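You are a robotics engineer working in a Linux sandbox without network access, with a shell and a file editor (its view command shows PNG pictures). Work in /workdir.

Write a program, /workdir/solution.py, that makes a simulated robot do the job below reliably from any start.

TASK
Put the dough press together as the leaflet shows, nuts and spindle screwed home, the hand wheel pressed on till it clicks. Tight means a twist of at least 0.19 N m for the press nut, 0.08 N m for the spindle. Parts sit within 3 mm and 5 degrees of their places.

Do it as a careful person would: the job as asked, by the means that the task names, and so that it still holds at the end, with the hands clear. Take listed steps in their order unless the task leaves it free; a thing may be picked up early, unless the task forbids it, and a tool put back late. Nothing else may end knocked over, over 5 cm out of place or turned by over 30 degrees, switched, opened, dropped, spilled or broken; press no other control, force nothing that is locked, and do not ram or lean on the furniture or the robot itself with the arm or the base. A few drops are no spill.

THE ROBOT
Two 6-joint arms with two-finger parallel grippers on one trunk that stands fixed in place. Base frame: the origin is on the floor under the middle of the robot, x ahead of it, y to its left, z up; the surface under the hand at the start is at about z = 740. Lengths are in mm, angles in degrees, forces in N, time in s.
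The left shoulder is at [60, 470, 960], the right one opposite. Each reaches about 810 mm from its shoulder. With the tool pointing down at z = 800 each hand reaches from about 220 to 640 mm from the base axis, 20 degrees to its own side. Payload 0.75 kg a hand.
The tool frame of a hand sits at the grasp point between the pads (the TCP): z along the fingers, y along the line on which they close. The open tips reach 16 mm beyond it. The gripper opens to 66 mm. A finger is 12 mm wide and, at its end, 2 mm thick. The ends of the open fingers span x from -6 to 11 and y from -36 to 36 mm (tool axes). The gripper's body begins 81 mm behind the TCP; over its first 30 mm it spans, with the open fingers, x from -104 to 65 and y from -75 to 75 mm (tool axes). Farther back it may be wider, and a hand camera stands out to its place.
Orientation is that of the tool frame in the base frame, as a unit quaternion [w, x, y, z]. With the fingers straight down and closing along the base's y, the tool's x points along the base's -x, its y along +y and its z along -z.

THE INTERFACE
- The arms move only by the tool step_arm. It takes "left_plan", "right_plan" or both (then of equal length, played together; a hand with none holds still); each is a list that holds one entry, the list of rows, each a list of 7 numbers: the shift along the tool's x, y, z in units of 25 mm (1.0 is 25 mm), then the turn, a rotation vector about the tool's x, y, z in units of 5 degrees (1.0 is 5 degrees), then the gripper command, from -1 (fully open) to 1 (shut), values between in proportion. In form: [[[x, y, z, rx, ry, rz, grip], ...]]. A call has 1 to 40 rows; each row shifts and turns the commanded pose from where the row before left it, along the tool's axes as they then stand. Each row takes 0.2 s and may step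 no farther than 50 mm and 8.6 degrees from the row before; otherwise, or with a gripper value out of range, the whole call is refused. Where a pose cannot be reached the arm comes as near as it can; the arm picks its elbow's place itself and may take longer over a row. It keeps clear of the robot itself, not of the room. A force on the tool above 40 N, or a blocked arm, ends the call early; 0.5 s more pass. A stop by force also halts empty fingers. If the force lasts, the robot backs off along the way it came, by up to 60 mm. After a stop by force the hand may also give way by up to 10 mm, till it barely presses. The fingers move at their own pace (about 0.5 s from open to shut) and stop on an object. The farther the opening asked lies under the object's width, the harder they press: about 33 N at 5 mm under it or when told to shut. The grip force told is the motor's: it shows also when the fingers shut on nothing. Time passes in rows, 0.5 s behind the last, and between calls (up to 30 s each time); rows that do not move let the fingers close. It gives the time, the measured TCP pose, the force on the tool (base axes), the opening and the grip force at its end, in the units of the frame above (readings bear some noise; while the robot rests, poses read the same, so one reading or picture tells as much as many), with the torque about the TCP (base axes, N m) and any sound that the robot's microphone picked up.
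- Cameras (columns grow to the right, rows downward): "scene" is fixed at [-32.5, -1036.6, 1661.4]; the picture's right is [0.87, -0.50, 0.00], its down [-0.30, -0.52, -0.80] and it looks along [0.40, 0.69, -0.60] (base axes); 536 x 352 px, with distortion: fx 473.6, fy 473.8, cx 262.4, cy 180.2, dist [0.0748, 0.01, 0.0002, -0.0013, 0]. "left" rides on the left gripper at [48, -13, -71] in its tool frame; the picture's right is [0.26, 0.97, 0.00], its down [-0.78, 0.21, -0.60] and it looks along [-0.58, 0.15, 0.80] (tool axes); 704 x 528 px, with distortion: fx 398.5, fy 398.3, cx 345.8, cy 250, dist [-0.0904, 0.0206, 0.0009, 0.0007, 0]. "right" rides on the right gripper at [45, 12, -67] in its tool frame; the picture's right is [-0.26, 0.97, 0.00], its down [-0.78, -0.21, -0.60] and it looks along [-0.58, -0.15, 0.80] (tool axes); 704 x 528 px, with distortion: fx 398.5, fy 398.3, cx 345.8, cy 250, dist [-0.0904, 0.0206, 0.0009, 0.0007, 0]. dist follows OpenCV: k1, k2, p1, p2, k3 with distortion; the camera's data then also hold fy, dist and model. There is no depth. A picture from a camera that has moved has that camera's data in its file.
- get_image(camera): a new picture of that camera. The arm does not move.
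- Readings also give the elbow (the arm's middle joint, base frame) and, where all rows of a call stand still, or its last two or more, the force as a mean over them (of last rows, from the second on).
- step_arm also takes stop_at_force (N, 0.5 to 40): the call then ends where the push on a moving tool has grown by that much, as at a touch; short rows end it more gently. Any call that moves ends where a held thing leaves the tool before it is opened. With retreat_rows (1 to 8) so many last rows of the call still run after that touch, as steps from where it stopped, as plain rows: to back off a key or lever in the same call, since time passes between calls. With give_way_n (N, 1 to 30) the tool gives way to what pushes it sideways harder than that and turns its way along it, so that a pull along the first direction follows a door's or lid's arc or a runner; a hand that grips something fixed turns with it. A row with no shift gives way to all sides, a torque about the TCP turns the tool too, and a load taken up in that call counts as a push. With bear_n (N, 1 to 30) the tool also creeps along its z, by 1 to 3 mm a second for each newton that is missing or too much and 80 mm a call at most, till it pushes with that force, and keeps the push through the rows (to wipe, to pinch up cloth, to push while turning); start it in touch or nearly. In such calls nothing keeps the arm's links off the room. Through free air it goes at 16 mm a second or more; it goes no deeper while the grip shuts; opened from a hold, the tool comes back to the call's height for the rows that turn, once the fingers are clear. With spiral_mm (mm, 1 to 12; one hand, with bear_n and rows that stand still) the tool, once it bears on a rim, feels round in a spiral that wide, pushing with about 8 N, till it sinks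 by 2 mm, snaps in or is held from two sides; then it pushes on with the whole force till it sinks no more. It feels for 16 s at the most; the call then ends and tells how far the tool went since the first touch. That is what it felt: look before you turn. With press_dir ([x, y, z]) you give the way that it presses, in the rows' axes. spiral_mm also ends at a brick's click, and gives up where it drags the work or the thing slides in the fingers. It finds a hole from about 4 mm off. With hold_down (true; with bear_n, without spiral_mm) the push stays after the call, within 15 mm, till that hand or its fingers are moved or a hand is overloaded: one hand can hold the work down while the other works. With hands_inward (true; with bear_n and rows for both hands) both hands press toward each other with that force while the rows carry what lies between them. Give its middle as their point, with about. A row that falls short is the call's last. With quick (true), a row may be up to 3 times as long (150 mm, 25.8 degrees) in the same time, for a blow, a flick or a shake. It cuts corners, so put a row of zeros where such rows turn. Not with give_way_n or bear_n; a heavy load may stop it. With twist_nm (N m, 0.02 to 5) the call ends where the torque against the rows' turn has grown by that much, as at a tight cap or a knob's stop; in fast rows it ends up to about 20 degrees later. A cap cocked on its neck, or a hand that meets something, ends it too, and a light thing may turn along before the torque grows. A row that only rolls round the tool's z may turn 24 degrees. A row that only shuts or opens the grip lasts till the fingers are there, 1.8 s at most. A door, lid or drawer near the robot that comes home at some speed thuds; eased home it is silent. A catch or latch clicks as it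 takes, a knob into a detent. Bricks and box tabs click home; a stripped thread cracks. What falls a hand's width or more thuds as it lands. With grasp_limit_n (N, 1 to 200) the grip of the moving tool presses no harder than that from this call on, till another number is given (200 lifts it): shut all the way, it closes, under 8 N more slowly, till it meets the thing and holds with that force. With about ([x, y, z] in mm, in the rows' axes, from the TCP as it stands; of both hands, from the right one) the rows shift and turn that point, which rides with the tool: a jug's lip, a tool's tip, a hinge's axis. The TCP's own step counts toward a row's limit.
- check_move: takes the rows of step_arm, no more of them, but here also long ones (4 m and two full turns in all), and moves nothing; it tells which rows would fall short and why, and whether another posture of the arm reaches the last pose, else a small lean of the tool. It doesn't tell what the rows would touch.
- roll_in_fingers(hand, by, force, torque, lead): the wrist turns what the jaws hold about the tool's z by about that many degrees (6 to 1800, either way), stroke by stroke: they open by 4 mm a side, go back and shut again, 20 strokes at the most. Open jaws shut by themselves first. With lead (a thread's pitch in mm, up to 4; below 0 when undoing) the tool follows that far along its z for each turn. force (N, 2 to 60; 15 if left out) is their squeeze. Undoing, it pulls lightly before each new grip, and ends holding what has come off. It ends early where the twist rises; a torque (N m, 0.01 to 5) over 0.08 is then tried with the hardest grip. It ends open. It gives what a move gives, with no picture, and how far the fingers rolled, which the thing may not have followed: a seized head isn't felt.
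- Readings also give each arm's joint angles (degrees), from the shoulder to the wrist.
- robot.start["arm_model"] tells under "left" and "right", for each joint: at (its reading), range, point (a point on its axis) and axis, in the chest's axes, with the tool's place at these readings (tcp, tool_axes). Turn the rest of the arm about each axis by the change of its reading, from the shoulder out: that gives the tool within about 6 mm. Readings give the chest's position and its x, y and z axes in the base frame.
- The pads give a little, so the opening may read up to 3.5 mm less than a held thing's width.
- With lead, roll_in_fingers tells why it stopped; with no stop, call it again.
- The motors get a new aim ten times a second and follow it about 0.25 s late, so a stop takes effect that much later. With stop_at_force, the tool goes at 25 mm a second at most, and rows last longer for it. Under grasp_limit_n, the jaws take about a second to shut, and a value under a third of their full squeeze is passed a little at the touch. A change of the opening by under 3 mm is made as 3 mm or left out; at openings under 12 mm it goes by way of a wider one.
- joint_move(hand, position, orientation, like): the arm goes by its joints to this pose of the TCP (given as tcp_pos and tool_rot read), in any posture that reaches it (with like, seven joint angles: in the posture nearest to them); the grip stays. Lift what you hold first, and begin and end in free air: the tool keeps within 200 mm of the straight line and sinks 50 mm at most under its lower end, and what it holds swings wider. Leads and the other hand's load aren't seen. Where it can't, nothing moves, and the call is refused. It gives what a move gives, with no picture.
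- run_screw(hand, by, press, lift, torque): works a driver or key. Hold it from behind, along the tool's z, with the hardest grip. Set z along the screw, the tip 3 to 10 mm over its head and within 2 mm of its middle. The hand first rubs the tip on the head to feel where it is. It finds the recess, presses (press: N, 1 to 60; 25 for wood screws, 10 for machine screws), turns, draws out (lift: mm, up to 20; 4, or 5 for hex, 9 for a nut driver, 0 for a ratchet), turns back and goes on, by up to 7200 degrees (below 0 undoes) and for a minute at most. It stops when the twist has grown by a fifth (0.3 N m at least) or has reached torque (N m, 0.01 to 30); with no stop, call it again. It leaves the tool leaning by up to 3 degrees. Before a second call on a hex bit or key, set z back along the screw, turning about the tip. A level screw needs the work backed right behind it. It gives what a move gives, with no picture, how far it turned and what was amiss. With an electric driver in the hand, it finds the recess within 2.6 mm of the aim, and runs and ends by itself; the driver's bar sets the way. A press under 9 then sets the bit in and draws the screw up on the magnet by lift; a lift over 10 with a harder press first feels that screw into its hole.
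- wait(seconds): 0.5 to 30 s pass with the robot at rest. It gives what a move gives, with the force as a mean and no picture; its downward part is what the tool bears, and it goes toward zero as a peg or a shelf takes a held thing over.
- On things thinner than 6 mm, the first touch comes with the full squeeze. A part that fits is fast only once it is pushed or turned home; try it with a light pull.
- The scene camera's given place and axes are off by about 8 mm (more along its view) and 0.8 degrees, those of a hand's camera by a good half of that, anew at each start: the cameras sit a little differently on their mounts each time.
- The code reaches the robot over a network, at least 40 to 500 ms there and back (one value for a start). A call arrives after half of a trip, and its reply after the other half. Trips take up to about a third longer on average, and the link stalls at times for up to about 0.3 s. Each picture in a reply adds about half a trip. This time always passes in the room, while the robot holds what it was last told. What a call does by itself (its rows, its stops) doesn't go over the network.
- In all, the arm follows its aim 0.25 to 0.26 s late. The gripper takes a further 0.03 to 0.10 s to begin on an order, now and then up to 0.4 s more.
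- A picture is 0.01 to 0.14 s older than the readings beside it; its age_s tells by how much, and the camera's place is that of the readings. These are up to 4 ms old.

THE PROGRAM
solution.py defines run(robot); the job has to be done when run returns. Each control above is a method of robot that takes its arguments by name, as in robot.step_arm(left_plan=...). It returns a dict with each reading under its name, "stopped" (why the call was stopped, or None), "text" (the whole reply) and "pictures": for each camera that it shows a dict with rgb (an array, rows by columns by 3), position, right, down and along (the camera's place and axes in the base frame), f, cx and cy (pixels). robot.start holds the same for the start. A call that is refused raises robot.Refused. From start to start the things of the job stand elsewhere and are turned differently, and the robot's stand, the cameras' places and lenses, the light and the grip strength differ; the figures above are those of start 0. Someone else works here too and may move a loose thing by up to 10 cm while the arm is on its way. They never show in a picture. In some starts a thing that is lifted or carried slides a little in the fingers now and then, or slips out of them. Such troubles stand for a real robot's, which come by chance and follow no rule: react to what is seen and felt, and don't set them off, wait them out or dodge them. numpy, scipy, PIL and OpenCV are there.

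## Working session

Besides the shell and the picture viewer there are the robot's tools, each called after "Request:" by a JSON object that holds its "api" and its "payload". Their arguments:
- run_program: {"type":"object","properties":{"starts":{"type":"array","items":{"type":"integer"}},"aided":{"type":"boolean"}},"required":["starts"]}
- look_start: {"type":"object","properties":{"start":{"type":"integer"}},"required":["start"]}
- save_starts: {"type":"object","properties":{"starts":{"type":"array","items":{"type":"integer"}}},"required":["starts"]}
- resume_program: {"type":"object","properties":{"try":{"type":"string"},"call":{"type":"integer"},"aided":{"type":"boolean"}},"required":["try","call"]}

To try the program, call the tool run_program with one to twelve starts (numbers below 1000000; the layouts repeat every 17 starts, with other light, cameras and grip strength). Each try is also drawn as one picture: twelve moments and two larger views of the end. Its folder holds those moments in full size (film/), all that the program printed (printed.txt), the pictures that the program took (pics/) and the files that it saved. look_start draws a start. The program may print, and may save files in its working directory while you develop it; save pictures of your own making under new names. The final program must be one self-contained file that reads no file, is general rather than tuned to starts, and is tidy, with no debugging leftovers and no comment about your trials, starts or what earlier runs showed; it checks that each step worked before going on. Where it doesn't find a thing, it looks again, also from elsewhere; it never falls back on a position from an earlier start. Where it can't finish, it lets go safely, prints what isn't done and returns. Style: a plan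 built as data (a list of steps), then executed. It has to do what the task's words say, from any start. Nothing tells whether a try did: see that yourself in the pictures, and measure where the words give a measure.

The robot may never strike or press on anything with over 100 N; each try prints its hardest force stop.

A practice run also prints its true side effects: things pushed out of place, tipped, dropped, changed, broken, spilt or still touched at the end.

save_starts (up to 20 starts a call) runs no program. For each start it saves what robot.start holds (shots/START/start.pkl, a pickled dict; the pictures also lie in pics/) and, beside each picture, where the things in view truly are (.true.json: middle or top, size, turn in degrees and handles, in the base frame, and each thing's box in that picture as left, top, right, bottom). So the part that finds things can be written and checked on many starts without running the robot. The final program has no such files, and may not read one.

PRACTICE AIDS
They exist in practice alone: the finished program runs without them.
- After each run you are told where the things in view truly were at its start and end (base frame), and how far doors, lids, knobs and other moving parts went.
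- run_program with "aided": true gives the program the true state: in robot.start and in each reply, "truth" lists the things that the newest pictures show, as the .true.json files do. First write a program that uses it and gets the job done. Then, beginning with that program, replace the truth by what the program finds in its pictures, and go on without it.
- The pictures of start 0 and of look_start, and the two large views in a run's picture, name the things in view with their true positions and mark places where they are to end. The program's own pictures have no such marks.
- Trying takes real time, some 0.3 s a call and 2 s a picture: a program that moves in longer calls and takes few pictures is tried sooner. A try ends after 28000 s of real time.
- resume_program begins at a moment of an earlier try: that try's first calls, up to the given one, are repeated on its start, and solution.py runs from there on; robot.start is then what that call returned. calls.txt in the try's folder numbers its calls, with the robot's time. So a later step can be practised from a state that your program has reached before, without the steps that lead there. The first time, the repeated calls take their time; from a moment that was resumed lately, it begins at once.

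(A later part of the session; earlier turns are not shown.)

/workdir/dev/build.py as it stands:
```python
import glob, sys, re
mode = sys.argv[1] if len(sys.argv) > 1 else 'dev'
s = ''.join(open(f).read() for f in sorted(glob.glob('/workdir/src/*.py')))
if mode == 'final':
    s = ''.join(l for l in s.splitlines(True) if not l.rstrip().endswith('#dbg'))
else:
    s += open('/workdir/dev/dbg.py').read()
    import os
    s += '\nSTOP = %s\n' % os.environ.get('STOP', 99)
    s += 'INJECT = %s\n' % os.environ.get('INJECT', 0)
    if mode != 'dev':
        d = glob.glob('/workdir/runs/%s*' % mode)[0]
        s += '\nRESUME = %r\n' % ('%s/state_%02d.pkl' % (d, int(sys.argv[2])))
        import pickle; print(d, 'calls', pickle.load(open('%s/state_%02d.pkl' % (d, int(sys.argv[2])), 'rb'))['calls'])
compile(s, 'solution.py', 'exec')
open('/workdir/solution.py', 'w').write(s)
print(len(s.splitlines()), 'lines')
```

```bash
cd /workdir; cat src/20_shapes.py src/30_view.py
```

```text
# ---------------------------------------------------------------- shapes

class Tube:
    """An upright tube.  edges tells which of its lines show: T and B its outer top and bottom,
    t and b the inner ones, S its sides."""

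    def __init__(self, r, z0, z1, edges, hole=0, at=(0, 0), count=48):
        self.r, self.z0, self.z1, self.edges, self.hole, self.count = r, z0, z1, edges, hole, count
        self.at = np.array(at, float)

    def lines(self):
        a = (np.arange(self.count) + 0.5) * 2 * np.pi / self.count
        out, along = np.c_[np.cos(a), np.sin(a), 0 * a], np.c_[-np.sin(a), np.cos(a), 0 * a]
        for key, r, z in (('T', self.r, self.z1), ('B', self.r, self.z0), ('t', self.hole, self.z1),
                          ('b', self.hole, self.z0)):
            if key in self.edges:
                yield out * r + [*self.at, z], along * r * 2 * np.pi / self.count

    def sides(self, eye):
        if 'S' in self.edges:
            d, n = eye[:2] - self.at, int(np.clip((self.z1 - self.z0) / 2.5, 3, 24))
            step = np.tile([0, 0, (self.z1 - self.z0) / n], (n, 1))
            for side in (-1, 1):
                a = np.arctan2(d[1], d[0]) + side * np.arccos(self.r / max(np.hypot(*d), self.r))
                foot = [self.at[0] + self.r * np.cos(a), self.at[1] + self.r * np.sin(a), self.z0]
                yield foot + step * (np.arange(n) + 0.5)[:, None], step

    def crossed(self, P, D, grow):
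        """What share of the stretches from P to P + D lies in the solid."""
        za, zb = (self.z0 - grow - P[:, 2]) / D[:, 2], (self.z1 + grow - P[:, 2]) / D[:, 2]
        lo, hi = np.maximum(np.minimum(za, zb), 0), np.minimum(np.maximum(za, zb), 1)
        o = P[:, :2] - self.at
        a, b, c = (D[:, :2] ** 2).sum(1), (o * D[:, :2]).sum(1), (o * o).sum(1)

        def within(r):
            root = np.sqrt(np.maximum(b * b - a * (c - r * r), 0))
            return np.maximum(np.minimum(hi, (root - b) / a) - np.maximum(lo, (-root - b) / a), 0)
        return within(self.r + grow) - (within(self.hole - grow) if self.hole else 0)

    def distance(self, P):
        r = np.hypot(P[..., 0] - self.at[0], P[..., 1] - self.at[1])
        across = np.maximum(r - self.r, self.hole - r) if self.hole else r - self.r
        return combine(across, np.maximum(self.z0 - P[..., 2], P[..., 2] - self.z1))


class Star(Tube):
    """A tube with eight lobes that reach from r out to tips."""

    def __init__(self, r, tips, z0, z1):
        super().__init__(r, z0, z1, '', count=64)
        self.tips = tips

    def lines(self):
        a = np.arange(self.count + 1) * 2 * np.pi / self.count
        r = self.tips - (self.tips - self.r) * np.sin(np.clip((abs(wrap(a, np.pi / 4)) * 8 / np.pi - 0.2) / 0.8, 0, 1) * np.pi / 2)
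        for z in (self.z0, self.z1):
            P = np.c_[r * np.cos(a), r * np.sin(a), 0 * a + z]
            yield (P[1:] + P[:-1]) / 2, P[1:] - P[:-1]

    def distance(self, P):
        return combine(np.hypot(P[..., 0], P[..., 1]) - self.tips, np.maximum(self.z0 - P[..., 2], P[..., 2] - self.z1))


class Box:
    """An upright box.  edges: T and B its top and bottom lines along the axes in along, S its upright ones."""

    def __init__(self, lo, hi, edges='', along=(0, 1), step=5, trim=1):
        self.lo, self.hi = np.minimum(lo, hi).astype(float), np.maximum(lo, hi).astype(float)
        self.edges, self.along, self.step, self.trim = edges, along, step, trim

    def lines(self):
        for axis in (*self.along, 2):
            u, v = [k for k in range(3) if k != axis]
            length = self.hi[axis] - self.lo[axis] - 2 * self.trim
            n = max(3, int(length / self.step))
            step = np.tile(np.eye(3)[axis] * length / n, (n, 1))
            for a in (self.lo, self.hi):
                for b, key in ((self.lo, 'B'), (self.hi, 'T')):
                    if (key if axis < 2 else 'S') in self.edges:
                        first = np.zeros(3)
                        first[[axis, u, v]] = self.lo[axis] + self.trim, a[u], b[v]
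                        yield first + step * (np.arange(n) + 0.5)[:, None], step

    def sides(self, eye):
        return ()

    def crossed(self, P, D, grow):
        a, b = (self.lo - grow - P) / D, (self.hi + grow - P) / D
        return np.maximum(np.minimum(np.maximum(a, b).min(1), 1) - np.maximum(np.minimum(a, b).max(1), 0), 0)

    def distance(self, P):
        d = np.maximum(self.lo - P, P - self.hi)
        return combine(combine(d[..., 0], d[..., 1]), d[..., 2])


class Wire:
    """Straight lines that hide nothing."""

    def __init__(self, ends, count=14):
        self.ends, self.count = np.array(ends, float), count

    def lines(self):
        for a, b in self.ends:
            yield a + np.linspace(0.08, 0.92, self.count)[:, None] * (b - a), np.tile((b - a) / self.count, (self.count, 1))

    def sides(self, eye):
        return ()

    def crossed(self, P, D, grow):
        return np.zeros(len(P))


def combine(a, b):
    """The signed distance to what two slabs share, from the signed distances to each."""
    return np.hypot(np.maximum(a, 0), np.maximum(b, 0)) + np.minimum(np.maximum(a, b), 0)


class Shape:
    """Solids in one frame whose origin is the middle of the thing's foot."""

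    def __init__(self, radius, height, *solids, finish=None, period=0, rests=(0,)):
        """period: the turn after which it looks the same (0 if round); rests: the tilts at which it can lie."""
        self.radius, self.height, self.solids = radius, height, solids
        self.finish, self.period, self.rests = finish, period, rests
        self.lines = [line for solid in solids for line in solid.lines()]
        self.rim = np.vstack([line[0] for line in self.lines])

    @cached_property
    def cloud(self):
        P = np.random.default_rng(0).uniform(-1, 1, (30000, 3)) * (np.ptp(self.rim, axis=0) / 2 + 6) + (0, 0, self.height / 2)
        return P, self.distance(P)

    @cached_property
    def core(self):
        return self.cloud[0][self.cloud[1] < -0.7][:70]

    @cached_property
    def shell(self):
        return self.cloud[0][abs(self.cloud[1] - 3) < 0.8][:300]

    def resting(self, tilt, yaw, spots, floor):
        """Its pose when it lies on the floor with its middle over each of the spots."""
        T = frame(Rz(yaw) @ Rx(tilt)) @ shift(z=-self.height / 2)
        spots = np.asarray(spots, float)
        return frame(p=np.concatenate([spots, 0 * spots[..., :1] + floor - self.lowest(T)], -1)) @ T

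    def lowest(self, T):
        return apply(T, self.rim)[:, 2].min()

    def outline(self, eye):
        """Points on the edges that may show from the eye, and the stretch of edge that each stands for."""
        lines = self.lines + [line for solid in self.solids for line in solid.sides(eye)]
        return np.vstack([line[0] for line in lines]), np.vstack([line[1] for line in lines])

    def hides(self, P, eye, grow):
        D = eye - P
        D[abs(D) < 1e-6] = 1e-6
        return sum(solid.crossed(P, D, grow) for solid in self.solids) > 1e-5

    def distance(self, P):
        return np.min([solid.distance(P) for solid in self.solids], 0)


PLATE, POST_X, POST_Y, POST_TOP, STUD_TOP, RING_Y = 11.8, 50.1, 30.5, 142.3, 166.0, -41.8
RING_FLOOR, RING_TOP, CRADLE_TOP = 14.0, 17.6, 58.8
LEDGE, DIE_BODY, DIE_TOP, YOKE_BAR, YOKE_TOP = 54.8, 11.0, 16.0, 11.5, 19.7
SPINDLE_FOOT, COLLAR_FOOT, COLLAR_TOP, SPINDLE_TOP = 135.7, 30.0, 42.0, 54.0


def stand_solids():
    solids = [Box((-75, -80, 0), (75, 80, PLATE), 'TB', step=6, trim=9),
              Tube(31.1, RING_FLOOR, RING_TOP, 'Ttb', 26.6, (0, RING_Y)), Tube(31.1, PLATE, RING_FLOOR, 'B', at=(0, RING_Y)),
              Tube(33.2, LEDGE, CRADLE_TOP, 'Ttb', 26.55, (0, POST_Y)), Tube(33.2, 48.9, LEDGE, 'Btb', 19.8, (0, POST_Y))]
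    for s in (-1, 1):
        solids += [Tube(7, PLATE, POST_TOP, 'TSB', at=(s * POST_X, POST_Y), count=16),
                   Tube(2.9, POST_TOP, STUD_TOP, 'TS', at=(s * POST_X, POST_Y), count=8),
                   Box((s * 32, POST_Y - 7.4, 48.9), (s * POST_X, POST_Y + 7.4, LEDGE), 'TB', (0,), 3, 2.7)]
    return solids


def yoke_solids(y=0, z=0):
    return [Box((-63, y - 13, z), (63, y + 13, z + YOKE_BAR), 'TBS', step=3),
            Tube(12, z + YOKE_BAR, z + YOKE_TOP, 'TBt', 6.4, (0, y), 32)]


RIMS = [Box((-140, s * 121, 4), (140, s * 125, 14), 'T', (0,), 8, 14) for s in (-1, 1)]
RIMS += [Box((s * 136, -125, 4), (s * 140, 125, 14), 'T', (1,), 8, 14) for s in (-1, 1)]
TRAY = Shape(188, 14, Box((-140, -125, 0), (140, 125, 4), 'B', step=8, trim=14), *RIMS, finish='blue', period=180)
TRAY_RIM = Shape(188, 14, *RIMS)


def die_shape(finish):
    return Shape(26, DIE_TOP, Tube(26, 0, DIE_BODY, 'TBS'), Tube(21.6, DIE_BODY, 14.5, 'TB'), Tube(20, 14.5, DIE_TOP, 'T'),
                 finish=finish, rests=(0, 180, 90))


STAND, YOKED_STAND = Shape(110, STUD_TOP, *stand_solids()), Shape(110, STUD_TOP, *stand_solids(), *yoke_solids(POST_Y, POST_TOP))
NOODLE_DIE, RIBBON_DIE = die_shape('gold'), die_shape('black')
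BARREL = Shape(25.5, 58, Tube(25.5, 0, 58, 'TBStb', 21.7), rests=(0, 90))
PISTON = Shape(21.5, 64, Tube(21.5, 0, 10, 'TBS'), Tube(8, 10, 62.7, 'S'), Tube(7, 62.7, 64, 'T', count=24),
               finish='white', rests=(0, 104))
YOKE = Shape(64, YOKE_TOP, *yoke_solids(), *[Tube(3.5, YOKE_BAR - 0.1, YOKE_BAR, 'T', at=(s * POST_X, 0), count=12) for s in (-1, 1)],
             finish='red', period=180, rests=(0, 180, 90))
NUT = Shape(13, 15, Tube(12.7, 5, 15, 'TBSt', 3.25, count=32), Tube(7, 0, 5, 'TBb', 3.25, count=24), finish='gold', rests=(0, 180, 90))
SPINDLE = Shape(11, SPINDLE_TOP, Tube(11, COLLAR_FOOT, COLLAR_TOP, 'TBS', count=32), Tube(5.8, 0, COLLAR_FOOT, 'BS', count=16),
                Tube(5, COLLAR_TOP, 53, 'S'), Tube(4.2, 53, SPINDLE_TOP, 'T', count=16), finish='steel', rests=(80, 0))
WHEEL = Shape(26, 16, Star(22.2, 26.2, 0, 13), Tube(15, 13, 13.1, 'T', count=32), Tube(12, 13, 16, 'T', count=32),
              finish='black', period=45, rests=(0, 180, 90))
SOCKET = Shape(13, 20, Tube(12, 0, 20, 'TBSt', 6.6, count=32))

# A finger's sections, in the tool's frame: z, x from and to, y from and to (beyond the opening).
FINGER = np.array([(15.5, -1.1, 8.6, 0, 2), (0, -6.5, 11.6, 0, 8.5), (-20, -13.5, 15.8, 2, 17), (-40, -21, 22, 4, 24),
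                   (-55, -26, 26, 5, 26), (-70, -20, 20, 5, 26)])
FULL_OPENING = 66.0


def finger_outline(opening):
    """The fingers' edges that the hand's camera sees against the room."""
    edges = [((8.61, 0, 14.4), (-1.11, 0, 14.4)), ((8.61, 1.92, 14.4), (14.57, 14.7, -15)), ((-1.11, 0, 14.4), (-16.68, 4.27, -30))]
    return Shape(50, 15, Wire([[(x, side * (opening / 2 + y), z) for x, y, z in edge] for edge in edges for side in (-1, 1)]))


def hand_balls(hand, opening):
    """Balls (x, y, z, radius) in the tool's frame that stand for the fingers, the gripper and the wrist."""
    balls = []
    for z in (15, 11, 5, -3, -14, -28, -44, -60):
        x0, x1, y0, y1 = (np.interp(-z, -FINGER[:, 0], FINGER[:, k]) for k in range(1, 5))
        r = (y1 - y0) / 2
        for x in np.linspace(x0 + 0.6 * r, x1 - 0.6 * r, 3):
            balls += [(x, side * (opening / 2 + y0 + r), z, r) for side in (-1, 1)]
    balls += [(-2, y, -88, 21) for y in np.linspace(-60, 60, 7)]
    camera = -13 * SIDE[hand]
    return np.array(balls + [(52, camera, -80, 17), (32, camera / 2, -87, 11), (-16, 0, -100, 28), (-58, 0, -125, 25),
                             (-91, 0, -117, 30), (0, 0, -125, 36), (0, 0, -160, 40), (0, 0, -200, 40)])


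# ---------------------------------------------------------------- pictures

Edges = namedtuple('Edges', 'points pixels normals weights')
Match = namedtuple('Match', 'pose quality seen information')


def sample(image, pixels):
    where = pixels.reshape(len(pixels), -1, 2).astype(np.float32)
    found = cv2.remap(image, where, None, cv2.INTER_LINEAR, borderMode=cv2.BORDER_REPLICATE)
    return found.reshape(*pixels.shape[:-1], -1)


def ramp(x, zero, one):
    return np.clip((x - zero) / (one - zero), 0, 1)


class View:
    """One picture with its lens.  Poses that go in and out of its methods are in the camera's frame."""

    def __init__(self, picture):
        self.rgb = np.ascontiguousarray(picture['rgb'])
        self.lens = [float(k) for k in (picture['f'], picture.get('fy', picture['f']), picture['cx'], picture['cy'],
                                        *picture.get('dist', np.zeros(5)))]
        u, _, v = np.linalg.svd(np.c_[picture['right'], picture['down'], picture['along']])
        self.told = frame(u @ v, picture['position'])
        self.tone = cv2.GaussianBlur(np.log(self.rgb.astype(np.float32) + 20), (0, 0), 0.7)
        self.white = max(np.percentile(self.rgb[::4, ::4, 1], 90), 60)
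        self.free = np.zeros(self.rgb.shape[:2], bool)
        self.free[5:-5, 5:-5] = True

    def project(self, P):
        depth = np.maximum(P[..., 2], 1e-3)
        x, y = P[..., 0] / depth, P[..., 1] / depth
        fx, fy, cx, cy, k1, k2, p1, p2, k3 = self.lens
        r2 = np.minimum(x * x + y * y, 3)
        gain = 1 + r2 * (k1 + r2 * (k2 + r2 * k3)) + 2 * (p1 * y + p2 * x)
        return np.stack([(x * gain + p2 * r2) * fx + cx, (y * gain + p1 * r2) * fy + cy], -1)

    def cells(self, pixels):
        """Row and column of each pixel, and whether the picture shows the room there."""
        rows, columns = (np.clip(pixels[..., 1 - k] + 0.5, 0, self.free.shape[k] - 1).astype(np.int32) for k in (0, 1))
        return rows, columns, self.free[rows, columns]

    def mask_fingers(self, tool, opening):
        mask = np.zeros(self.free.shape, np.uint8)
        for side in (-1, 1):
            corners = [(x, side * (opening / 2 + y), s[0]) for s in FINGER[:5] for x in s[1:3] for y in s[3:]]
            P = apply(tool, corners)
            P[:, 2] = np.maximum(P[:, 2], 8)
            cv2.fillConvexPoly(mask, cv2.convexHull(self.project(P).astype(np.int32)), 1)
        self.free &= cv2.dilate(mask, np.ones((5, 5))) == 0

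    def edges(self, shape, T, others=(), masked=True):
        """Where the shape's edges would show at the pose T, with others (shape, pose) in the way."""
        eye = inv(T)[:3, 3]
        points, steps = shape.outline(eye)
        P = apply(T, points)
        pixels = self.project(P)
        ok = (P[:, 2] > 15) & (self.cells(pixels)[2] | (not masked))
        ok[ok] = ~shape.hides(points[ok], eye, -0.15)
        for other, pose in others:
            back = inv(pose)
            ok[ok] = ~other.hides(apply(back, P[ok]), back[:3, 3], -0.15)
        along = self.project(apply(T, points[ok] + 0.1 * steps[ok])) - pixels[ok]
        length = np.maximum(norm(along, axis=1), 1e-9)
        return Edges(points[ok], pixels[ok], np.c_[along[:, 1], -along[:, 0]] / length[:, None], np.minimum(length * 2.5, 1))

    def crossings(self, pixels, normals, reach):
        """How far along each normal the likeliest edge lies, and how strong it is."""
        s = np.arange(-reach - 1.5, reach + 1.6, 0.5)
        line = pixels[:, None] + s[:, None] * normals[:, None]
        beside = np.c_[-normals[:, 1], normals[:, 0]][:, None]
        profile = sum(sample(self.tone, line + k * beside) for k in (-1.5, 0, 1.5)) / 3
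        slope = np.sqrt(((profile[:, 2:] - profile[:, :-2]) ** 2).mean(2))
        before, here, after, s = slope[:, :-2], slope[:, 1:-1], slope[:, 2:], s[2:-2]
        score = ((here >= before) & (here > after) & (here > 0.012)) * here / (here + 0.06)
        score = score * np.exp(-0.5 * (s / (0.6 * reach + 0.3)) ** 2)
        best = np.arange(len(pixels)), score.argmax(1)
        fine = 0.25 * (before - after)[best] / np.minimum((before - 2 * here + after)[best], -1e-9)
        return np.where(score[best] > 0, s[best[1]] + fine, 0), np.where(score[best] > 0, here[best], 0)

    def fit(self, shape, T, doubt, others=(), reaches=(8, 6, 4, 3, 2, 2), prior=None):
        """Moves the shape from T onto the picture's edges; doubt is the covariance of the prior pose."""
        prior, hold = T if prior is None else prior, np.linalg.inv(doubt)
        for reach in reaches:
            e = self.edges(shape, T, others)
            if len(e.points) < 8:
                return Match(T, 0, 0, np.zeros((6, 6)))
            offset, strength = self.crossings(e.pixels, e.normals, reach)
            aim = e.pixels + offset[:, None] * e.normals
            J = ((self.project(apply(T @ PROBES, e.points)) - e.pixels) * e.normals).sum(2).T / PROBE
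            trust = e.weights * strength / (strength + 0.06) / (0.6 + 0.35 * reach) ** 2
            for width in (1, 0.7, 0.5, 0.5, None):
                miss = ((aim - self.project(apply(T, e.points))) * e.normals).sum(1)
                weighted = J.T * trust / (1 + (miss / (width or 0.5) / (0.45 * reach + 0.2)) ** 2)
                if width:
                    T = T @ nudge(np.linalg.solve(weighted @ J + hold, weighted @ miss - hold @ between(prior, T)))
        met = np.minimum(strength / 0.04, 1) * np.exp(-0.5 * (miss / 0.8) ** 2)
        return Match(T, float(met @ e.weights / (e.weights.sum() + 4)), float(e.weights.sum()), weighted @ J)

    @cached_property
    def edge_map(self):
        """For eight directions, how far each pixel is from an edge that runs that way, and how dense such edges lie."""
        smooth = cv2.GaussianBlur(np.log(self.rgb + np.float32(0.6 * self.white)), (0, 0), 1.1)
        gx, gy = cv2.Sobel(smooth, cv2.CV_32F, 1, 0) / 8, cv2.Sobel(smooth, cv2.CV_32F, 0, 1) / 8
        xx, yy, xy = (cv2.transform(g, np.full((1, 3), 1 / 3)) for g in (gx * gx, gy * gy, gx * gy))
        angle, size = 0.5 * np.arctan2(2 * xy, xx - yy), np.sqrt(xx + yy) * 2e4
        least = max(140, 3 * np.median(size[::4, ::4]))
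        thin = cv2.Canny((size * np.cos(angle)).astype(np.int16), (size * np.sin(angle)).astype(np.int16), least, 2 * least,
                         L2gradient=True)
        where, layers = np.nonzero((thin > 0) & self.free), np.zeros((8, *thin.shape), np.uint8)
        for k in range(8):
            layers[k][where] = abs(wrap(angle[where] - k * np.pi / 8, np.pi)) < 0.3
        return (np.stack([np.minimum(cv2.distanceTransform(1 - layer, cv2.DIST_L2, 3), 99).astype(np.float16) for layer in layers]),
                np.stack([cv2.boxFilter(layer, cv2.CV_32F, (41, 41)).astype(np.float16) for layer in layers]))

    @cached_property
    def busy(self):
        return cv2.blur(self.edge_map[1].sum(0, np.float32), (21, 21))

    def lookup(self, points, poses):
        """The cells of the points at each of the poses."""
        P = poses[:, :3].astype(np.float32) @ np.c_[points, np.ones(len(points))].T.astype(np.float32)
        return self.cells(self.project(np.moveaxis(P, 1, 2)))

    @cached_property
    def paints(self):
        """How much each pixel looks like each of the things' finishes."""
        r, g, b = cv2.split(np.log(cv2.GaussianBlur(self.rgb.astype(np.float32), (0, 0), 0.8) / np.float32(self.white) + 0.06))
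        light, red, yellow, blue = (r + g + b) / 3, r - g, (r + g) / 2 - b, b - r
        grain = cv2.dilate(light, np.ones((5, 5))) - cv2.erode(light, np.ones((5, 5)))
        return {'gold': ramp(yellow, 0.45, 0.75) * ramp(red, 0.65, 0.45), 'red': ramp(red, 0.35, 0.6), 'blue': ramp(blue, 0.3, 0.55),
                'black': ramp(light, -0.6, -0.9) * ramp(abs(blue), 0.45, 0.25),
                'white': ramp(light, -0.8, -0.45) * ramp(abs(yellow), 0.45, 0.3),
                'steel': ramp(blue, 0.6, 0.3) * ramp(red, 0.3, 0.1) * np.maximum(ramp(light, -0.3, -0.55), ramp(grain, 0.15, 0.35))}

    def painted(self, shape, T, poses, others=()):
        """At each of the poses, the share of the shape that has its finish, and the share of its surroundings."""
        eye, shares = inv(T)[:3, 3], []
        around = shape.shell[~shape.hides(shape.shell * 1.5 - eye / 2, eye, 1)]
        for points in (shape.core, around):
            for other, pose in others:
                points = points[~other.hides(apply(inv(pose) @ T, points), inv(pose)[:3, 3], 0)]
            rows, columns, free = self.lookup(points[:70], poses)
            shares.append((self.paints[shape.finish][rows, columns] * free).sum(1) / (free.sum(1) + 3))
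        return shares

    def scan(self, shape, T, poses, width, others=(), most=70):
        """How well the shape meets the picture at each of the poses, which all look much like T."""
        e = self.edges(shape, T, others, masked=False)
        if len(e.points) < 12:
            return np.zeros(len(poses))
        sums = np.cumsum(e.weights)
        some = np.searchsorted(sums, np.linspace(0, sums[-1], most, endpoint=False))
        rows, columns, free = self.lookup(e.points[some], poses)
        cell = np.round(heading(e.normals[some]) / 22.5).astype(int) % 8 * self.free.size + rows * self.free.shape[1] + columns
        far, dense = (layers.take(cell).astype(np.float32) for layers in self.edge_map)
        near = np.exp(-0.5 * np.minimum(far / width, 6) ** 2) - 0.8 * (1 - np.exp(-2.5 * width * dense))
        score = (near * free).sum(1) / (free.sum(1) + 0.15 * most)
        if shape.finish:
            inside, outside = self.painted(shape, T, poses, others)
            score += inside - 0.7 * outside
        return score

    def locate(self, shape, T, doubt, others=(), start=None):
        """Like fit, but first feels its way through all that the doubt leaves open."""
        dice, middle, cloud = np.random.default_rng(0), np.zeros(6) if start is None else between(T, start), doubt * 2
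        points, hold = shape.lines[0][0][::4], np.linalg.inv(doubt)
        for _ in range(4 * (start is None)):
            draws = dice.multivariate_normal(middle, cloud, 900)
            poses = T @ nudge(draws)
            blur = np.sqrt(self.project(apply(poses[:60], points)).var(0).sum(1).mean())
            if blur < 3:
                break
            score = self.scan(shape, T @ nudge(middle), poses, float(np.clip(blur / 5, 1.5, 6)), others)
            best = draws[np.argsort(score - 0.004 * (draws @ hold * draws).sum(1))[-20:]]
            middle, cloud = best[-6:].mean(0), 1.5 * np.cov(best.T) + 0.1 * cloud
        return self.fit(shape, T @ nudge(middle), doubt, others, prior=T)


PROBE = 0.01
PROBES = nudge(PROBE * np.eye(6))


def spread(*sigmas):
    return np.diag(np.square(np.concatenate([np.atleast_1d(s) for s in sigmas])).astype(float))


def carry(T):
    """Turns a small nudge of a frame into the same motion of the frame that lies at T in it."""
    R, (x, y, z) = T[:3, :3].T, np.radians(T[:3, 3])
    return np.block([[R, R @ np.array([[0, z, -y], [-z, 0, x], [y, -x, 0]])], [np.zeros((3, 3)), R]])


def grid(*axes):
    return np.stack(np.meshgrid(*axes, indexing='ij'), -1).reshape(-1, len(axes))
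```

```bash
cd /workdir; cat dev/t22.py; cat dev/dbg.py; ls runs | tail -16
```

```text
from t12 import *
from b1 import snaps, mkview
class FA:
    def __init__(s,c): s.c=c
    def camera(s,v): return s.c
def view_of(d):
    v=mkview(d); v.arm=FA(d['camera']); return v
if __name__=='__main__':
    run,step,name=sys.argv[1:4]; b=load(run,int(step)); p=b.parts[name.replace('_',' ')]; p.dropped=True; p.pose=None
    S.log=lambda *a: None
    for d in snaps('/workdir/runs/'+run):
        if any(k in d['name'] for k in sys.argv[4:]):
            v=view_of(d); t=time.process_time()
            f=b.sightings(p,[v])
            print(d['name'],'%.1fs'%(time.process_time()-t),[(apply(o.pose,(0,0,p.shape.height/2)).round().tolist(),round(lean(o.pose)),*np.round(o[1:],2).tolist()) for o in f[:3]])


import pickle, time, os, sys
np.set_printoptions(precision=2, suppress=True, linewidth=220)
def log(*a):
    tidy = lambda x: round(float(x), 2) if isinstance(x, (float, np.floating)) else tuple(map(tidy, x)) if isinstance(x, tuple) else x
    with open('log.txt', 'a') as f: print(*map(tidy, a), file=f)
def extra(r): return [l for l in r['text'].split('\n') if l and not l.startswith(('t:', 'left_', 'right_', 'chest', 'left j', 'right j', 'stops so far'))] or ''
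def overlay(view, items, sc=1.5):
    im = cv2.resize(view.rgb[:, :, ::-1], None, fx=sc, fy=sc, interpolation=cv2.INTER_CUBIC)
    im = (255 * (im / 255.) ** 0.8).astype(np.uint8)
    cs, _ = cv2.findContours(view.free.astype(np.uint8), cv2.RETR_LIST, cv2.CHAIN_APPROX_SIMPLE)
    cv2.polylines(im, [(c * sc).astype(np.int32) for c in cs], True, (120, 120, 0), 1)
    for k, (m, T) in enumerate(items):
        e = view.edges(m, T, items[:k] + items[k + 1:])
        for p in (e.pixels + 0.5) * sc - 0.5: cv2.circle(im, tuple((p * 16).round().astype(int).tolist()), 18, [(0, 255, 255), (255, 0, 255), (0, 255, 0), (255, 255, 0), (0, 0, 255)][k % 5], -1, cv2.LINE_AA, 4)
    return im[::-1, ::-1].copy()
SNAP=[0]
def snap(tag, view, items):
    back = inv(view.arm.camera(view)); SNAP[0] += 1
    im = overlay(view, [(m, back @ T) for m, T in items], 1.5); name = 's%03d_%s' % (SNAP[0], tag.replace(' ', '_'))
    with open('snaps.pkl', 'ab') as f: pickle.dump(dict(name=name, png=cv2.imencode('.png', view.rgb)[1], lens=view.lens, free=np.packbits(view.free), hand=view.arm.hand, gap=view.arm.gap, mount=view.arm.mount, camera=inv(back), items=[([k for k, v in globals().items() if v is m][0], back @ T) for m, T in items]), f)
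    cv2.imwrite(name + '.jpg', im, [cv2.IMWRITE_JPEG_QUALITY, 88]); log('  snap', name)
RESUME = None
def checkpoint(bench, number, name):
    t = max(a.reply['t'] for a in bench.arms.values())
    log('=== STEP', number, name, 't', t, 'cpu', time.process_time(), 'calls', CALLS[0])
    ix = lambda a: None if a is None else a.name
    d = dict(number=number, state=bench.gauge.state.copy(), doubt=bench.gauge.doubt.copy(), found=bench.stand_found, touched=bench.stand_touched, calls=CALLS[0], snap=SNAP[0],
             things={t.name: {k: v for k, v in vars(t).items() if k not in ('shape', 'holds', 'grabs', 'name', 'hand', 'least')} for t in bench.things},
             arms={h: {k: v for k, v in vars(a).items() if k not in ('robot', 'error', 'reply', 'held', 'hold')} for h, a in bench.arms.items()})
    pickle.dump(d, open('state_%02d.pkl' % number, 'wb'))
    return number >= STOP
STOP = 99
CALLS = [0]; TRUTH = {}
INJECT = 0; DROPS = Counter(); DICE = []
def inject(bench, robot, k):
    if not DICE: DICE.append(np.random.default_rng(INJECT * 1000 + int(''.join(c for c in os.getcwd().split('start')[-1].split('_')[0] if c.isdigit()) or 0)))
    key = [x for x in k if x.endswith('_plan')][0]; arm = bench.arms[key[:-5]]; rows = np.array(k[key][0]); dice = DICE[0]
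    if not arm.held or len(k) > 1 or DROPS[arm.held.name] >= 2 or arm.opening: return None
    far = norm(rows[:, :3], axis=1) * 25
    if far.sum() < 3 or dice.random() > 1.02 - np.exp(-far.sum() / 450): return None
    i = dice.choice(len(rows), p=(far + 1) / (far + 1).sum()); rows = rows[:i + 2]
    rows[i:, 6] = max(-1, 1 - 2 * (arm.gap + 12) / FULL_OPENING)
    robot.step_arm(**{key: [rows.tolist() + [[0] * 6 + [rows[-1, 6]]]]})
    r = robot.step_arm(**{key: [[[0] * 6 + [1]] * 3]}); DROPS[arm.held.name] += 1
    log('  INJECTED', arm.held.name, r[arm.hand + '_tcp_pos'], r[arm.hand + '_finger_gap'])
    return dict(r, stopped='injected')
def truly(part):
    name = {'barrel': 'press barrel', 'first nut': 'press nut', 'second nut': 'press nut'}.get(part.name, part.name)
    return [(t['centre'], t.get('yaw')) for t in TRUTH.get('now') or [] if t['name'] == name]
def restore(bench):
    robot = bench.robot
    class Spy:
        start, Refused = robot.start, robot.Refused
        def __getattr__(self, name):
            def call(**k):
                CALLS[0] += 1
                r = name == 'step_arm' and INJECT and inject(bench, robot, k) or getattr(robot, name)(**k)
                if name == 'get_image': TRUTH['now'] = r.get('truth')
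                return r
            return call
    bench.robot = Spy()
    for a in bench.arms.values(): a.robot = bench.robot
    if not RESUME: return 0
    d = pickle.load(open(RESUME, 'rb'))
    bench.gauge.state[:], bench.gauge.doubt, bench.stand_found = d['state'], d['doubt'], d['found']
    if 'active' in d:
        for h, a in bench.arms.items(): a.parked = h != d['active']
    for t in bench.things: vars(t).update(d['things'][t.name])
    for h, a in bench.arms.items(): vars(a).update(d['arms'][h])
    CALLS[0] = d['calls'] + 3; bench.stand_touched = d.get('touched', True)
    return d['number']
def compare(bench, arm, stand):
    tr = TRUTH.get('now') or []
    st = [t for t in tr if t['name'] == 'press stand']
    if not st: return
    S = frame(Rz(st[0]['yaw']), (*st[0]['centre'][:2], TABLE))
    S = min([S @ frame(Rz(k)) for k in (0, 90, 180, 270)], key=lambda s: abs(wrap(heading(s[:2, 0]) - heading(stand[:2, 0]))))
    near = [(t['name'], apply(inv(S), t['centre']).round(1).tolist()) for t in tr if 'centre' in t and t is not st[0] and norm(apply(inv(S), t['centre'])[:2]) < 90]
    log('  truth', near, 'believed held', apply(inv(stand) @ arm.pose @ arm.grip, (0, 0, arm.held.shape.height / 2)) if arm.held else None, 'stand', st[0]['centre'], st[0]['yaw'])
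plain_run = run
def run(robot):
    if RESUME:
        robot.start.update({k: v for k, v in robot.wait(seconds=0.5).items() if k != 'pictures'})
        robot.start['pictures'] = {h: robot.get_image(camera=h)['pictures'][h] for h in SIDE}
    plain_run(robot)
021_start46
021_start8
022_start50
022_start51
022_start52
022_start53
022_start54
022_start55
022_start56
022_start59
023_start52
023_start57
023_start58
023_start60
023_start61
023_start62
```

```bash
cd /workdir; cat src/40_arm.py
```

```text
# ---------------------------------------------------------------- one arm

STIFFNESS = np.array([43, 265, 227, 10.3, 37, 10.4])  # of the joints, in N m a radian


class Trouble(Exception):
    """A step did not work out."""


class Arm:
    """Moves one arm along joint paths.  The readings are off by self.error: six joint angles, then a nudge of the
    camera on its mount.  Friction leaves each joint behind its command, by self.lag[0] when it last turned
    backward and by self.lag[1] when it last turned forward; the commands make up for that."""

    def __init__(self, robot, hand):
        self.robot, self.hand, self.error = robot, hand, np.zeros(12)
        self.opening, self.held, self.hold, self.grip, self.clicks = FULL_OPENING, None, None, None, 0
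        self.lag = np.array([[0.25, 1.0, 0.45, 0.1, 0.25, 0.2], [-0.2, -0.4, -0.45, -0.3, -0.25, -0.2]])
        self.take(robot.start)
        self.told_mount = inv(forward(hand, self.reading)) @ View(robot.start['pictures'][hand]).told
        self.way, self.command, self.lost, self.parked = np.zeros(6), self.reading.copy(), True, False

    def take(self, reply):
        self.reply, self.gap = reply, reply[self.hand + '_finger_gap']
        told = frame(from_quaternion(reply[self.hand + '_tool_rot']), reply[self.hand + '_tcp_pos'])
        self.reading = inverse(self.hand, told)
        self.clicks += any(sound in str(reply.get('heard')) for sound in ('click', 'snap'))
        return reply

    @property
    def q(self):
        return self.reading + self.error[:6]

    @property
    def pose(self):
        return forward(self.hand, self.q)

    @property
    def mount(self):
        return self.told_mount @ nudge(self.error[6:])

    def camera(self, view, error=None):
        error = self.error if error is None else error
        return forward(self.hand, view.reading + error[:6]) @ self.told_mount @ nudge(error[6:])

    def picture(self, masked=True):
        view = View(self.robot.get_image(camera=self.hand)['pictures'][self.hand])
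        view.arm, view.reading = self, inverse(self.hand, view.told @ inv(self.told_mount))
        self.reading = view.reading
        if masked:
            view.mask_fingers(inv(self.mount), self.gap + 2 * (self.opening == 0))
        return view

    def check_hold(self):
        if self.held and self.gap < self.hold.width - 7:
            part, self.held, self.opening = self.held, None, self.hold.opening
            part.lose(self.pose[:3, 3])
            raise Trouble('the %s slipped out of the fingers' % part.name)

    def behind(self, way):
        return self.lag.mean(0) + way * (self.lag[1] - self.lag[0]) / 2

    @property
    def aim(self):
        """Where the joints would come to rest in free air."""
        return self.command + self.behind(self.way) + self.error[:6]

    def leverage(self, q, joints=3):
        """How the tool's point moves with each of the first joints."""
        return (forward(self.hand, q + 0.01 * np.eye(6)[:joints])[:, :3, 3] - forward(self.hand, q)[:3, 3]).T / 0.01

    def send(self, commands, **options):
        """Plays one row for each set of joint angles.  False if the arm was stopped."""
        poses = forward(self.hand, np.vstack([self.command, commands]))
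        rows, grip = [], float(np.clip(1 - 2 * self.opening / FULL_OPENING, -1, 1))
        for a, b in zip(poses, poses[1:]):
            step = between(a, b).round(7)
            pieces = int(max(norm(step[:3]) / 48, norm(step[3:]) / 8.4)) + 1 if step[:5].any() else 1 + int(abs(step[5]) / 24)
            part = nudge(step / pieces)[:3, :3].T
            for k in range(pieces):
                ahead = np.linalg.matrix_power(part, k) @ step[:3]
                rows.append((np.r_[ahead / 25, step[3:] / 5] / pieces).tolist() + [grip])
        for first in range(0, len(rows), 40):
            reply = self.take(self.robot.step_arm(**{self.hand + '_plan': [rows[first:first + 40]]}, **options))
            log('    send', len(rows), reply['t'], 'lag', self.reading - commands[-1], extra(reply))  #dbg
            if reply['stopped'] or 'out of reach' in reply['text']:
                self.forget_command()
                self.check_hold()
                return False
        self.command = np.array(commands[-1])
        self.check_hold()
        return True

    def forget_command(self):
        self.command, self.way, self.lost = self.reading.copy(), np.zeros(6), True

    def regain(self):
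        """Gives the arm a command that is known: the pose where it stands."""
        aim = self.reading - self.behind(0)
        T = forward(self.hand, aim)
        try:
            self.take(self.robot.joint_move(hand=self.hand, position=T[:3, 3].tolist(), orientation=to_quaternion(T[:3, :3])))
            log('    regain', self.reading - aim, extra(self.reply))  #dbg
        except self.robot.Refused:
            log('    regain refused')  #dbg
            return
        self.command, self.way, self.lost = aim, np.zeros(6), False

    def follow(self, path, pace=1.0, free=True, **options):
        """Goes through the joint angles of path, easing in and out; pace 1 is about 200 mm a second."""
        path = np.vstack([self.aim, path])
        poses = forward(self.hand, path)
        turns = lean(inv(poses[:-1]) @ poses[1:]) / 7
        moves = norm(np.diff(poses[:, :3, 3], axis=0), axis=1) / 42
        clock = np.r_[0, np.cumsum(np.max([turns, moves, abs(np.diff(path, axis=0)).max(1) / 7.5], 0) / pace + 1e-9)]
        speed = np.ones(int(clock[-1]) + 2 + min(2, int(clock[-1])))
        speed[0], speed[-2:] = 0.5, (0.5, 0.2)
        commands, last = [], path[0]
        for t in np.cumsum(speed) / speed.sum() * clock[-1]:
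            q = np.array([np.interp(t, clock, column) for column in path.T])
            self.way, last = np.clip(self.way + (q - last) / 0.08, -1, 1), q
            commands.append(q - self.error[:6] - self.behind(self.way))
        if not self.send(commands, **options):
            return False
        if free and not self.lost:
            self.learn_lag()
        return True

    def learn_lag(self):
        miss = np.linalg.solve(self.leverage(self.q), self.pose[:3, 3] - forward(self.hand, self.aim)[:3, 3])
        if abs(miss).max() > 2.5:
            self.lost = True
            return
        share = np.clip(1 + np.outer((-1, 1), self.way[:3]), 0, 1)
        self.lag[:, :3] += 0.8 * share * miss
        short = np.maximum(0.2 - (self.lag[0, :3] - self.lag[1, :3]), 0)
        self.lag[:, :3] += (1 - share) * np.outer((1, -1), short)

    def line(self, T, start=None):
        """Joint angles along the straight way to the pose T."""
        start = forward(self.hand, self.aim) if start is None else start
        step = between(start, T)
        shares = np.linspace(0, 1, int(max(norm(step[:3]) / 10, norm(step[3:]) / 4)) + 2)[1:]
        return joints_for(self.hand, start @ nudge(np.outer(shares, step)), 3)

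    def glide(self, T, pace=0.3, **options):
        return self.follow(self.line(T), pace, **options)

    def miss(self, T):
        """How far the tool's point, or the foot of what it holds, is from where it would be at T."""
        return ((T - self.pose) @ (self.grip if self.held else np.eye(4)))[:3, 3]

    def budge(self, step):
        """Shifts the commanded pose, without making up for friction."""
        shares = 1 - np.linspace(1, 0, 5 + int(norm(step) / 4))[1:] ** 1.5
        return self.send(joints_for(self.hand, frame(p=np.outer(shares, step)) @ forward(self.hand, self.command), 5))

    def creep(self, T, rises, within=1.5):
        """Comes down on T by way of the rises above it, and steers by the readings."""
        for k, rise in enumerate([*rises, *[rises[-1]] * 2]):
            miss = self.miss(shift(z=rise) @ T)
            log('   creep', rise, miss)  #dbg
            if k >= len(rises) and norm(miss[:2]) < within and miss[2] > -1.5:
                break
            self.budge(np.r_[0.7 * miss[:2], min(0.8 * miss[2], 0)])

    def yielding(self, force):
        """By how much the joints give under a force at the tool's point."""
        return np.degrees(np.degrees(self.leverage(self.q, 6)).T @ force / 1000 / STIFFNESS)

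    def press(self, most):
        """Bears down harder and harder until something clicks."""
        rest, clicks = self.command.copy(), self.clicks
        for force in range(8, most + 1, 4):
            if not self.send(np.linspace(self.command, rest + self.yielding((0, 0, -force)), 4)[1:]):
                return
            log('  press', force, self.pose[:3, 3], self.reply[self.hand + '_contact_force'], extra(self.reply))  #dbg
            if self.clicks > clicks:
                break
        self.send(np.linspace(self.command, rest, 4)[1:])

    def roll(self, angle, step=23.5, **options):
        """Turns the wrist about the tool's z; a positive angle screws in."""
        angles = np.linspace(0, -SIDE[self.hand] * angle, int(np.ceil(abs(angle) / step)) + 1)[1:]
        return self.send(self.command + np.outer(angles, np.eye(6)[5]), **options)

    @property
    def rolled(self):
        return -SIDE[self.hand] * self.command[5]

    @property
    def twist(self):
        """The torque with which the wrist screws in."""
        return -self.pose[:3, 2] @ self.reply[self.hand + '_wrist_torque']

    def set_opening(self, opening, **options):
        self.opening = opening
        return self.send([self.command] * 3, **options)

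    def feel(self, force, width):
        """Bears down and feels round for an opening."""
        self.send([self.command] * 3, bear_n=force, spiral_mm=width, press_dir=(-self.pose[2, :3]).tolist())
        self.forget_command()
```

```bash
cd /workdir; python dev/build.py >/dev/null; for r in 60 58 57 61 52; do echo "== $r"; grep -nE "INJECTED|measured|TROUBLE|=== STEP" runs/023_start$r/log.txt | tail -9 | cut -c1-210; done
```

```text
== 60
597:=== STEP 10 put the yoke on the studs t 541.8 cpu 90.01 calls 280
623:  INJECTED yoke [609.8, -283.6, 887.4] 0.0
625:TROUBLE the yoke slipped out of the fingers
670:  measured yoke [ 624.05 -347.66  745.89] 180 (0.8351518975312275, np.float64(0.9190965417313249), np.float64(1.7396593981666624), 158.55128382490864) truly [([630.0, -341.0, 754.0], 28.0)]
672:TROUBLE no hand can get at the yoke
706:TROUBLE no hand can get at the yoke
726:TROUBLE no hand can get at the yoke
746:TROUBLE no hand can get at the yoke
765:=== STEP 15 end t 596.4 cpu 118.44 calls 319
== 58
945:  measured barrel [466.39  85.21 766.17] 90 (0.7573308926134628, 1, 1.7573308926134628, 47.0) truly [([464.0, 87.0, 766.0], -179.0)]
950:  measured barrel [466.56  85.16 766.38] 90 (0.8154345272264342, 1, 1.8154345272264343, 121.4551345386236) truly [([464.0, 87.0, 766.0], -179.0)]
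965:  INJECTED barrel [404.1, 58.3, 918.3] 0.0
967:TROUBLE the barrel slipped out of the fingers
997:  measured barrel [301.24  11.98 825.15] 90 (0.6292553255479186, 1, 1.5992553255479185, 119.37835150134362) truly [([341.0, -109.0, 766.0], -142.0)]
1008:  measured barrel [308.57  44.54 779.91] 115 (0.8172188146192225, 1, 1.7372188146192225, 94.8108437464777) truly [([341.0, -109.0, 766.0], -142.0)]
1010:TROUBLE no hand can get at the barrel
1027:TROUBLE no hand can get at the barrel
1036:=== STEP 15 end t 1133.3 cpu 191.17 calls 450
== 57
1565:  measured barrel [288.88 -22.6  825.54] 90 (0.6305112147985288, 1, 1.6305112147985288, 145.1441079525556) truly [([307.0, -21.0, 837.0], 16.0)]
1573:  measured barrel [303.43 -19.82 828.96] 90 (0.3424366728158741, 1, 1.342436672815874, 48.66156329089542) truly [([307.0, -21.0, 837.0], 16.0)]
1585:  measured barrel [285.44 -72.45 831.77] 90 (0.7075614892261061, 1, 1.677561489226106, 130.34061849763987) truly [([307.0, -21.0, 837.0], 16.0)]
1595:  measured barrel [314.17 -44.63 779.6 ] 93 (0.8565708660280119, 1, 1.826570866028012, 68.71743403600651) truly [([307.0, -21.0, 837.0], 16.0)]
1604:  measured barrel [333.57  -8.2  778.26] 90 (0.7484631518832011, 1, 1.7184631518832012, 54.38836322157742) truly [([307.0, -21.0, 837.0], 16.0)]
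1606:TROUBLE no hand can get at the barrel
1625:TROUBLE no hand can get at the barrel
1639:TROUBLE no hand can get at the barrel
1652:=== STEP 15 end t 1895.2 cpu 735.2 calls 698
== 61
1698:  measured noodle die [373.42 -46.51 808.7 ] 168 (0.42959583945038027, np.float64(0.842896000031502), np.float64(1.209392237004691), 68.98444203530808) truly [([340.0, -14.0, 803.0], -10.0)]
1703:  measured noodle die [396.41 -81.67 756.28] 162 (0.43594822697853713, np.float64(0.9485058784484863), np.float64(1.2818395855199427), 45.540585063705116) truly [([340.0, -14.0, 803.0], -10.0)]
1722:  measured noodle die [342.97  71.   761.52] 139 (0.5564936535557024, np.float64(0.6432057894193209), np.float64(1.1996994429750232), 30.055226761135373) truly [([340.0, -14.0, 803.0], -10.0)]
1745:  measured noodle die [367.28  46.3  766.53] 146 (0.524301828291023, np.float64(0.0), np.float64(0.524301828291023), 66.0) truly [([340.0, -14.0, 803.0], -10.0)]
1771:  measured noodle die [369.61 -13.8  759.51] 135 (0.40105813754655145, np.float64(0.2857142857142857), np.float64(0.6428006448751624), 32.892693202565404) truly [([340.0, -14.0, 803.0], -10.0)]
1804:  measured noodle die [370.21 -49.85 807.66] 163 (0.4643437236735083, np.float64(0.8744648860051082), np.float64(1.2413537662918186), 60.97905197363148) truly [([340.0, -14.0, 803.0], -10.0)]
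1809:  measured noodle die [391.74 -88.61 754.93] 167 (0.27810954598774984, np.float64(0.9258766174316406), np.float64(0.8639078482805737), 61.37184798699953) truly [([340.0, -14.0, 803.0], -10.0)]
1836:TROUBLE the noodle die is nowhere to be seen
1857:=== STEP 15 end t 1833.5 cpu 539.75 calls 790
== 52
1081:  measured yoke [ 427.47 -101.68  749.72] 0 (0.8787055724435278, np.float64(0.9201706917055191), np.float64(1.798876264149047), 195.5111459415731) truly [([424.0, -101.0, 750.0], -115.0)]
1086:  measured yoke [ 426.88 -102.24  750.52] 0 (0.9060317819063708, np.float64(0.9208552876456839), np.float64(1.8268870695520547), 195.92625668252612) truly [([424.0, -101.0, 750.0], -115.0)]
1101:  INJECTED yoke [345.1, -36.4, 929.8] 0.0
1103:TROUBLE the yoke slipped out of the fingers
1128:  measured yoke [366.82 -92.74 752.25] 173 (0.8707253743916246, np.float64(0.958904109589041), np.float64(1.7496294839806654), 153.257340043508) truly [([364.0, -91.0, 752.0], -145.0)]
1130:TROUBLE no hand can get at the yoke
1154:TROUBLE no hand can get at the yoke
1184:TROUBLE no hand can get at the yoke
1197:=== STEP 15 end t 1095.1 cpu 222.33 calls 508
```

```bash
cd /workdir; sed -n 626,672p runs/023_start60/log.txt | grep -vE "send|route" | sed 's/np.float64//g' | cut -c1-260; cat dev/t12.py | head -30
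```

```text
  stand right 0 0 0 [-0.04  0.05 -0.1   0.02  0.01 -0.01]
  stand right 4 0 0 [-0.24  0.34 -0.09  0.02  0.    0.04]
  stand right 12 0 0 [-1.11  0.83 -0.04  0.    0.01  0.05]
  watch ribbon die (0, (0.0), (0.0), 0) [ 0.04 -0.01 -0.   -0.01 -0.03 -0.04] z 14.0 tcp [-353.32  190.35  144.26]
  snap s050_watch
  truth [('ribbon die', [0.9, -41.4, 22.0]), ('noodle die', [0.6, 29.1, 63.0]), ('press barrel', [0.6, 29.1, 95.0]), ('piston', [-0.3, 28.8, 103.0])] believed held None stand [350.0, 18.0, 823.0] 159.0
  stand right 0 0 0 [-0.04  0.05 -0.1   0.02  0.01 -0.01]
  stand right 4 0 0 [-0.24  0.34 -0.09  0.02  0.    0.04]
  stand right 12 0 0 [-1.11  0.83 -0.04  0.    0.01  0.05]
  watch ribbon die (0, (0.0), (0.0), 0) [ 0.04 -0.01 -0.   -0.01 -0.03 -0.04] z 14.0 tcp [-353.35  190.33  144.49]
  snap s051_watch
  truth [('ribbon die', [0.9, -41.4, 22.0]), ('noodle die', [0.6, 29.1, 63.0]), ('press barrel', [0.6, 29.1, 95.0]), ('piston', [-0.3, 28.8, 103.0])] believed held None stand [350.0, 18.0, 823.0] 159.0
    regain [-0.09  1.62  0.26 -0.21  0.14 -0.08] 
  stand right 0 0.49 341.97 [-0.35  0.85  0.28 -0.18 -0.16 -0.  ]
  stand right 4 0.49 340.96 [-0.39  0.73  0.14 -0.21 -0.22 -0.01]
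  stand right 12 0.5 340.95 [-0.39  0.73  0.13 -0.21 -0.22 -0.  ]
  watch ribbon die (0.6752257264801389, (0.9470064404984595), (1.4892143592381668), 163.37681101124048) [-0.21  0.25 -1.26 -0.45  0.1   0.84] z 12.74 tcp [ 77.7   36.99 172.33]
  snap s052_watch
  truth [('ribbon die', [0.9, -41.4, 22.0]), ('noodle die', [0.6, 29.1, 63.0]), ('press barrel', [0.6, 29.1, 95.0]), ('piston', [-0.3, 28.8, 103.0])] believed held None stand [350.0, 18.0, 823.0] 159.0
  stand right 0 0.49 341.97 [-0.34  0.8   0.33 -0.18 -0.17 -0.01]
  stand right 4 0.5 341.96 [-0.34  0.71  0.25 -0.21 -0.21 -0.02]
  stand right 12 0.5 340.95 [-0.41  0.69  0.17 -0.21 -0.22 -0.02]
  watch barrel (0.7506286048176399, 1, 1.7506286048176398, 104.67268590460003) [ 0.07 -0.35  1.25 -0.    0.5   0.  ] z 67.05 tcp [ 77.7   37.   172.23]
  snap s053_watch
  truth [('ribbon die', [0.9, -41.4, 22.0]), ('noodle die', [0.6, 29.1, 63.0]), ('press barrel', [0.6, 29.1, 95.0]), ('piston', [-0.3, 28.8, 103.0])] believed held None stand [350.0, 18.0, 823.0] 159.0
  stand right 0 0.5 341.96 [-0.35  0.75  0.33 -0.19 -0.16  0.01]
  stand right 4 0.51 342.95 [-0.41  0.61  0.18 -0.22 -0.23 -0.01]
  stand right 12 0.51 342.94 [-0.42  0.6   0.15 -0.22 -0.23 -0.01]
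  watch piston (0.5428011228690297, (0.3047099351882935), (0.6677346784159586), 42.77465318856963) [ 0.6  -0.41 -0.5  -0.08 -0.01  0.  ] z 70.3 tcp [ 77.7   37.01 172.12]
  snap s054_watch
  truth [('ribbon die', [0.9, -41.4, 22.0]), ('noodle die', [0.6, 29.1, 63.0]), ('press barrel', [0.6, 29.1, 95.0]), ('piston', [-0.3, 28.8, 103.0])] believed held None stand [350.0, 18.0, 823.0] 159.0
  snap s055_lookout
  find yoke [([624.0, -347.0, 757.0], 176, 0.82, 0.96, 1.7, 148.26), ([625.0, -348.0, 744.0], 0, 0.73, 0.95, 1.67, 205.03), ([625.0, -348.0, 744.0], 3, 0.79, 0.96, 1.66, 206.2)]
  loose yoke 176 (0.7062526640534317, (0.9360133131889448), (1.6422659772423764), 158.09982931949222) [ 0.27 -0.5   1.39 -0.37 -0.39 -0.22]
  find yoke [([624.0, -348.0, 756.0], 180, 0.84, 0.92, 1.74, 158.55), ([624.0, -348.0, 756.0], 180, 0.83, 0.92, 1.73, 158.57), ([624.0, -348.0, 756.0], 180, 0.82, 0.92, 1.73, 158.59)]
  leaning 166 (0.7880672290111643, (0.9579598413754816), (1.7409245693731386), 152.1377464498991)
  snap s056_yoke
  measured yoke [ 624.05 -347.66  745.89] 180 (0.8351518975312275, (0.9190965417313249), (1.7396593981666624), 158.55128382490864) truly [([630.0, -341.0, 754.0], 28.0)]
 fetch yoke -100.0 None
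TROUBLE no hand can get at the yoke
import sys,pickle,time,os; sys.path.insert(0,'/workdir'); os.chdir('/tmp')
import solution as S
from solution import *
S.log=lambda *a: print(*a)
class R:
    start=pickle.load(open('/workdir/shots/0/start.pkl','rb'))
    class Refused(Exception): pass
def load(run,step):
    b=Bench(R); S.RESUME='/workdir/runs/%s/state_%02d.pkl'%(run,step); restore(b); return b
if __name__=='__main__':
  for run in ('017_start34','017_start39','017_start36'):
    b=load(run,11); seat=PLAN[11][2]; part=b.parts['spindle']
    g=best_grip(b,part,part.pose,b.gauge.stand@shift(z=seat.stop)@seat.place,seat.turns,part.holds[1:2],b.arms.values())
    print(run,g.score,b.gauge.state[24:])
    if g.score==NONE: continue
    arm=g.arm; arm.held,arm.hold,arm.grip,arm.opening=part,g.hold,inv(g.tool),0; part.pose=None; arm.gap=22
    goal=best_turn(b,arm,shift(z=seat.stop)@b.gauge.stand@seat.place,seat.turns)
    print(arm.hand,'grip[0,2]',arm.grip[0,2],'tilt',np.degrees(np.arctan2(g.tool[2,0],-g.tool[2,2])))
    arm.reading=inverse(arm.hand,shift(z=seat.entry-seat.stop+10)@goal@inv(arm.grip))-arm.error[:6]; arm.parked=False
    t=time.process_time(); Ts=side_views(b,arm); print(time.process_time()-t)
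    h=b.other(arm)
    for T in Ts:
        t=time.process_time(); b.route(h,T); h.reading=inverse(h.hand,T); print('   ',h.reading.round(),round(time.process_time()-t,2))
```

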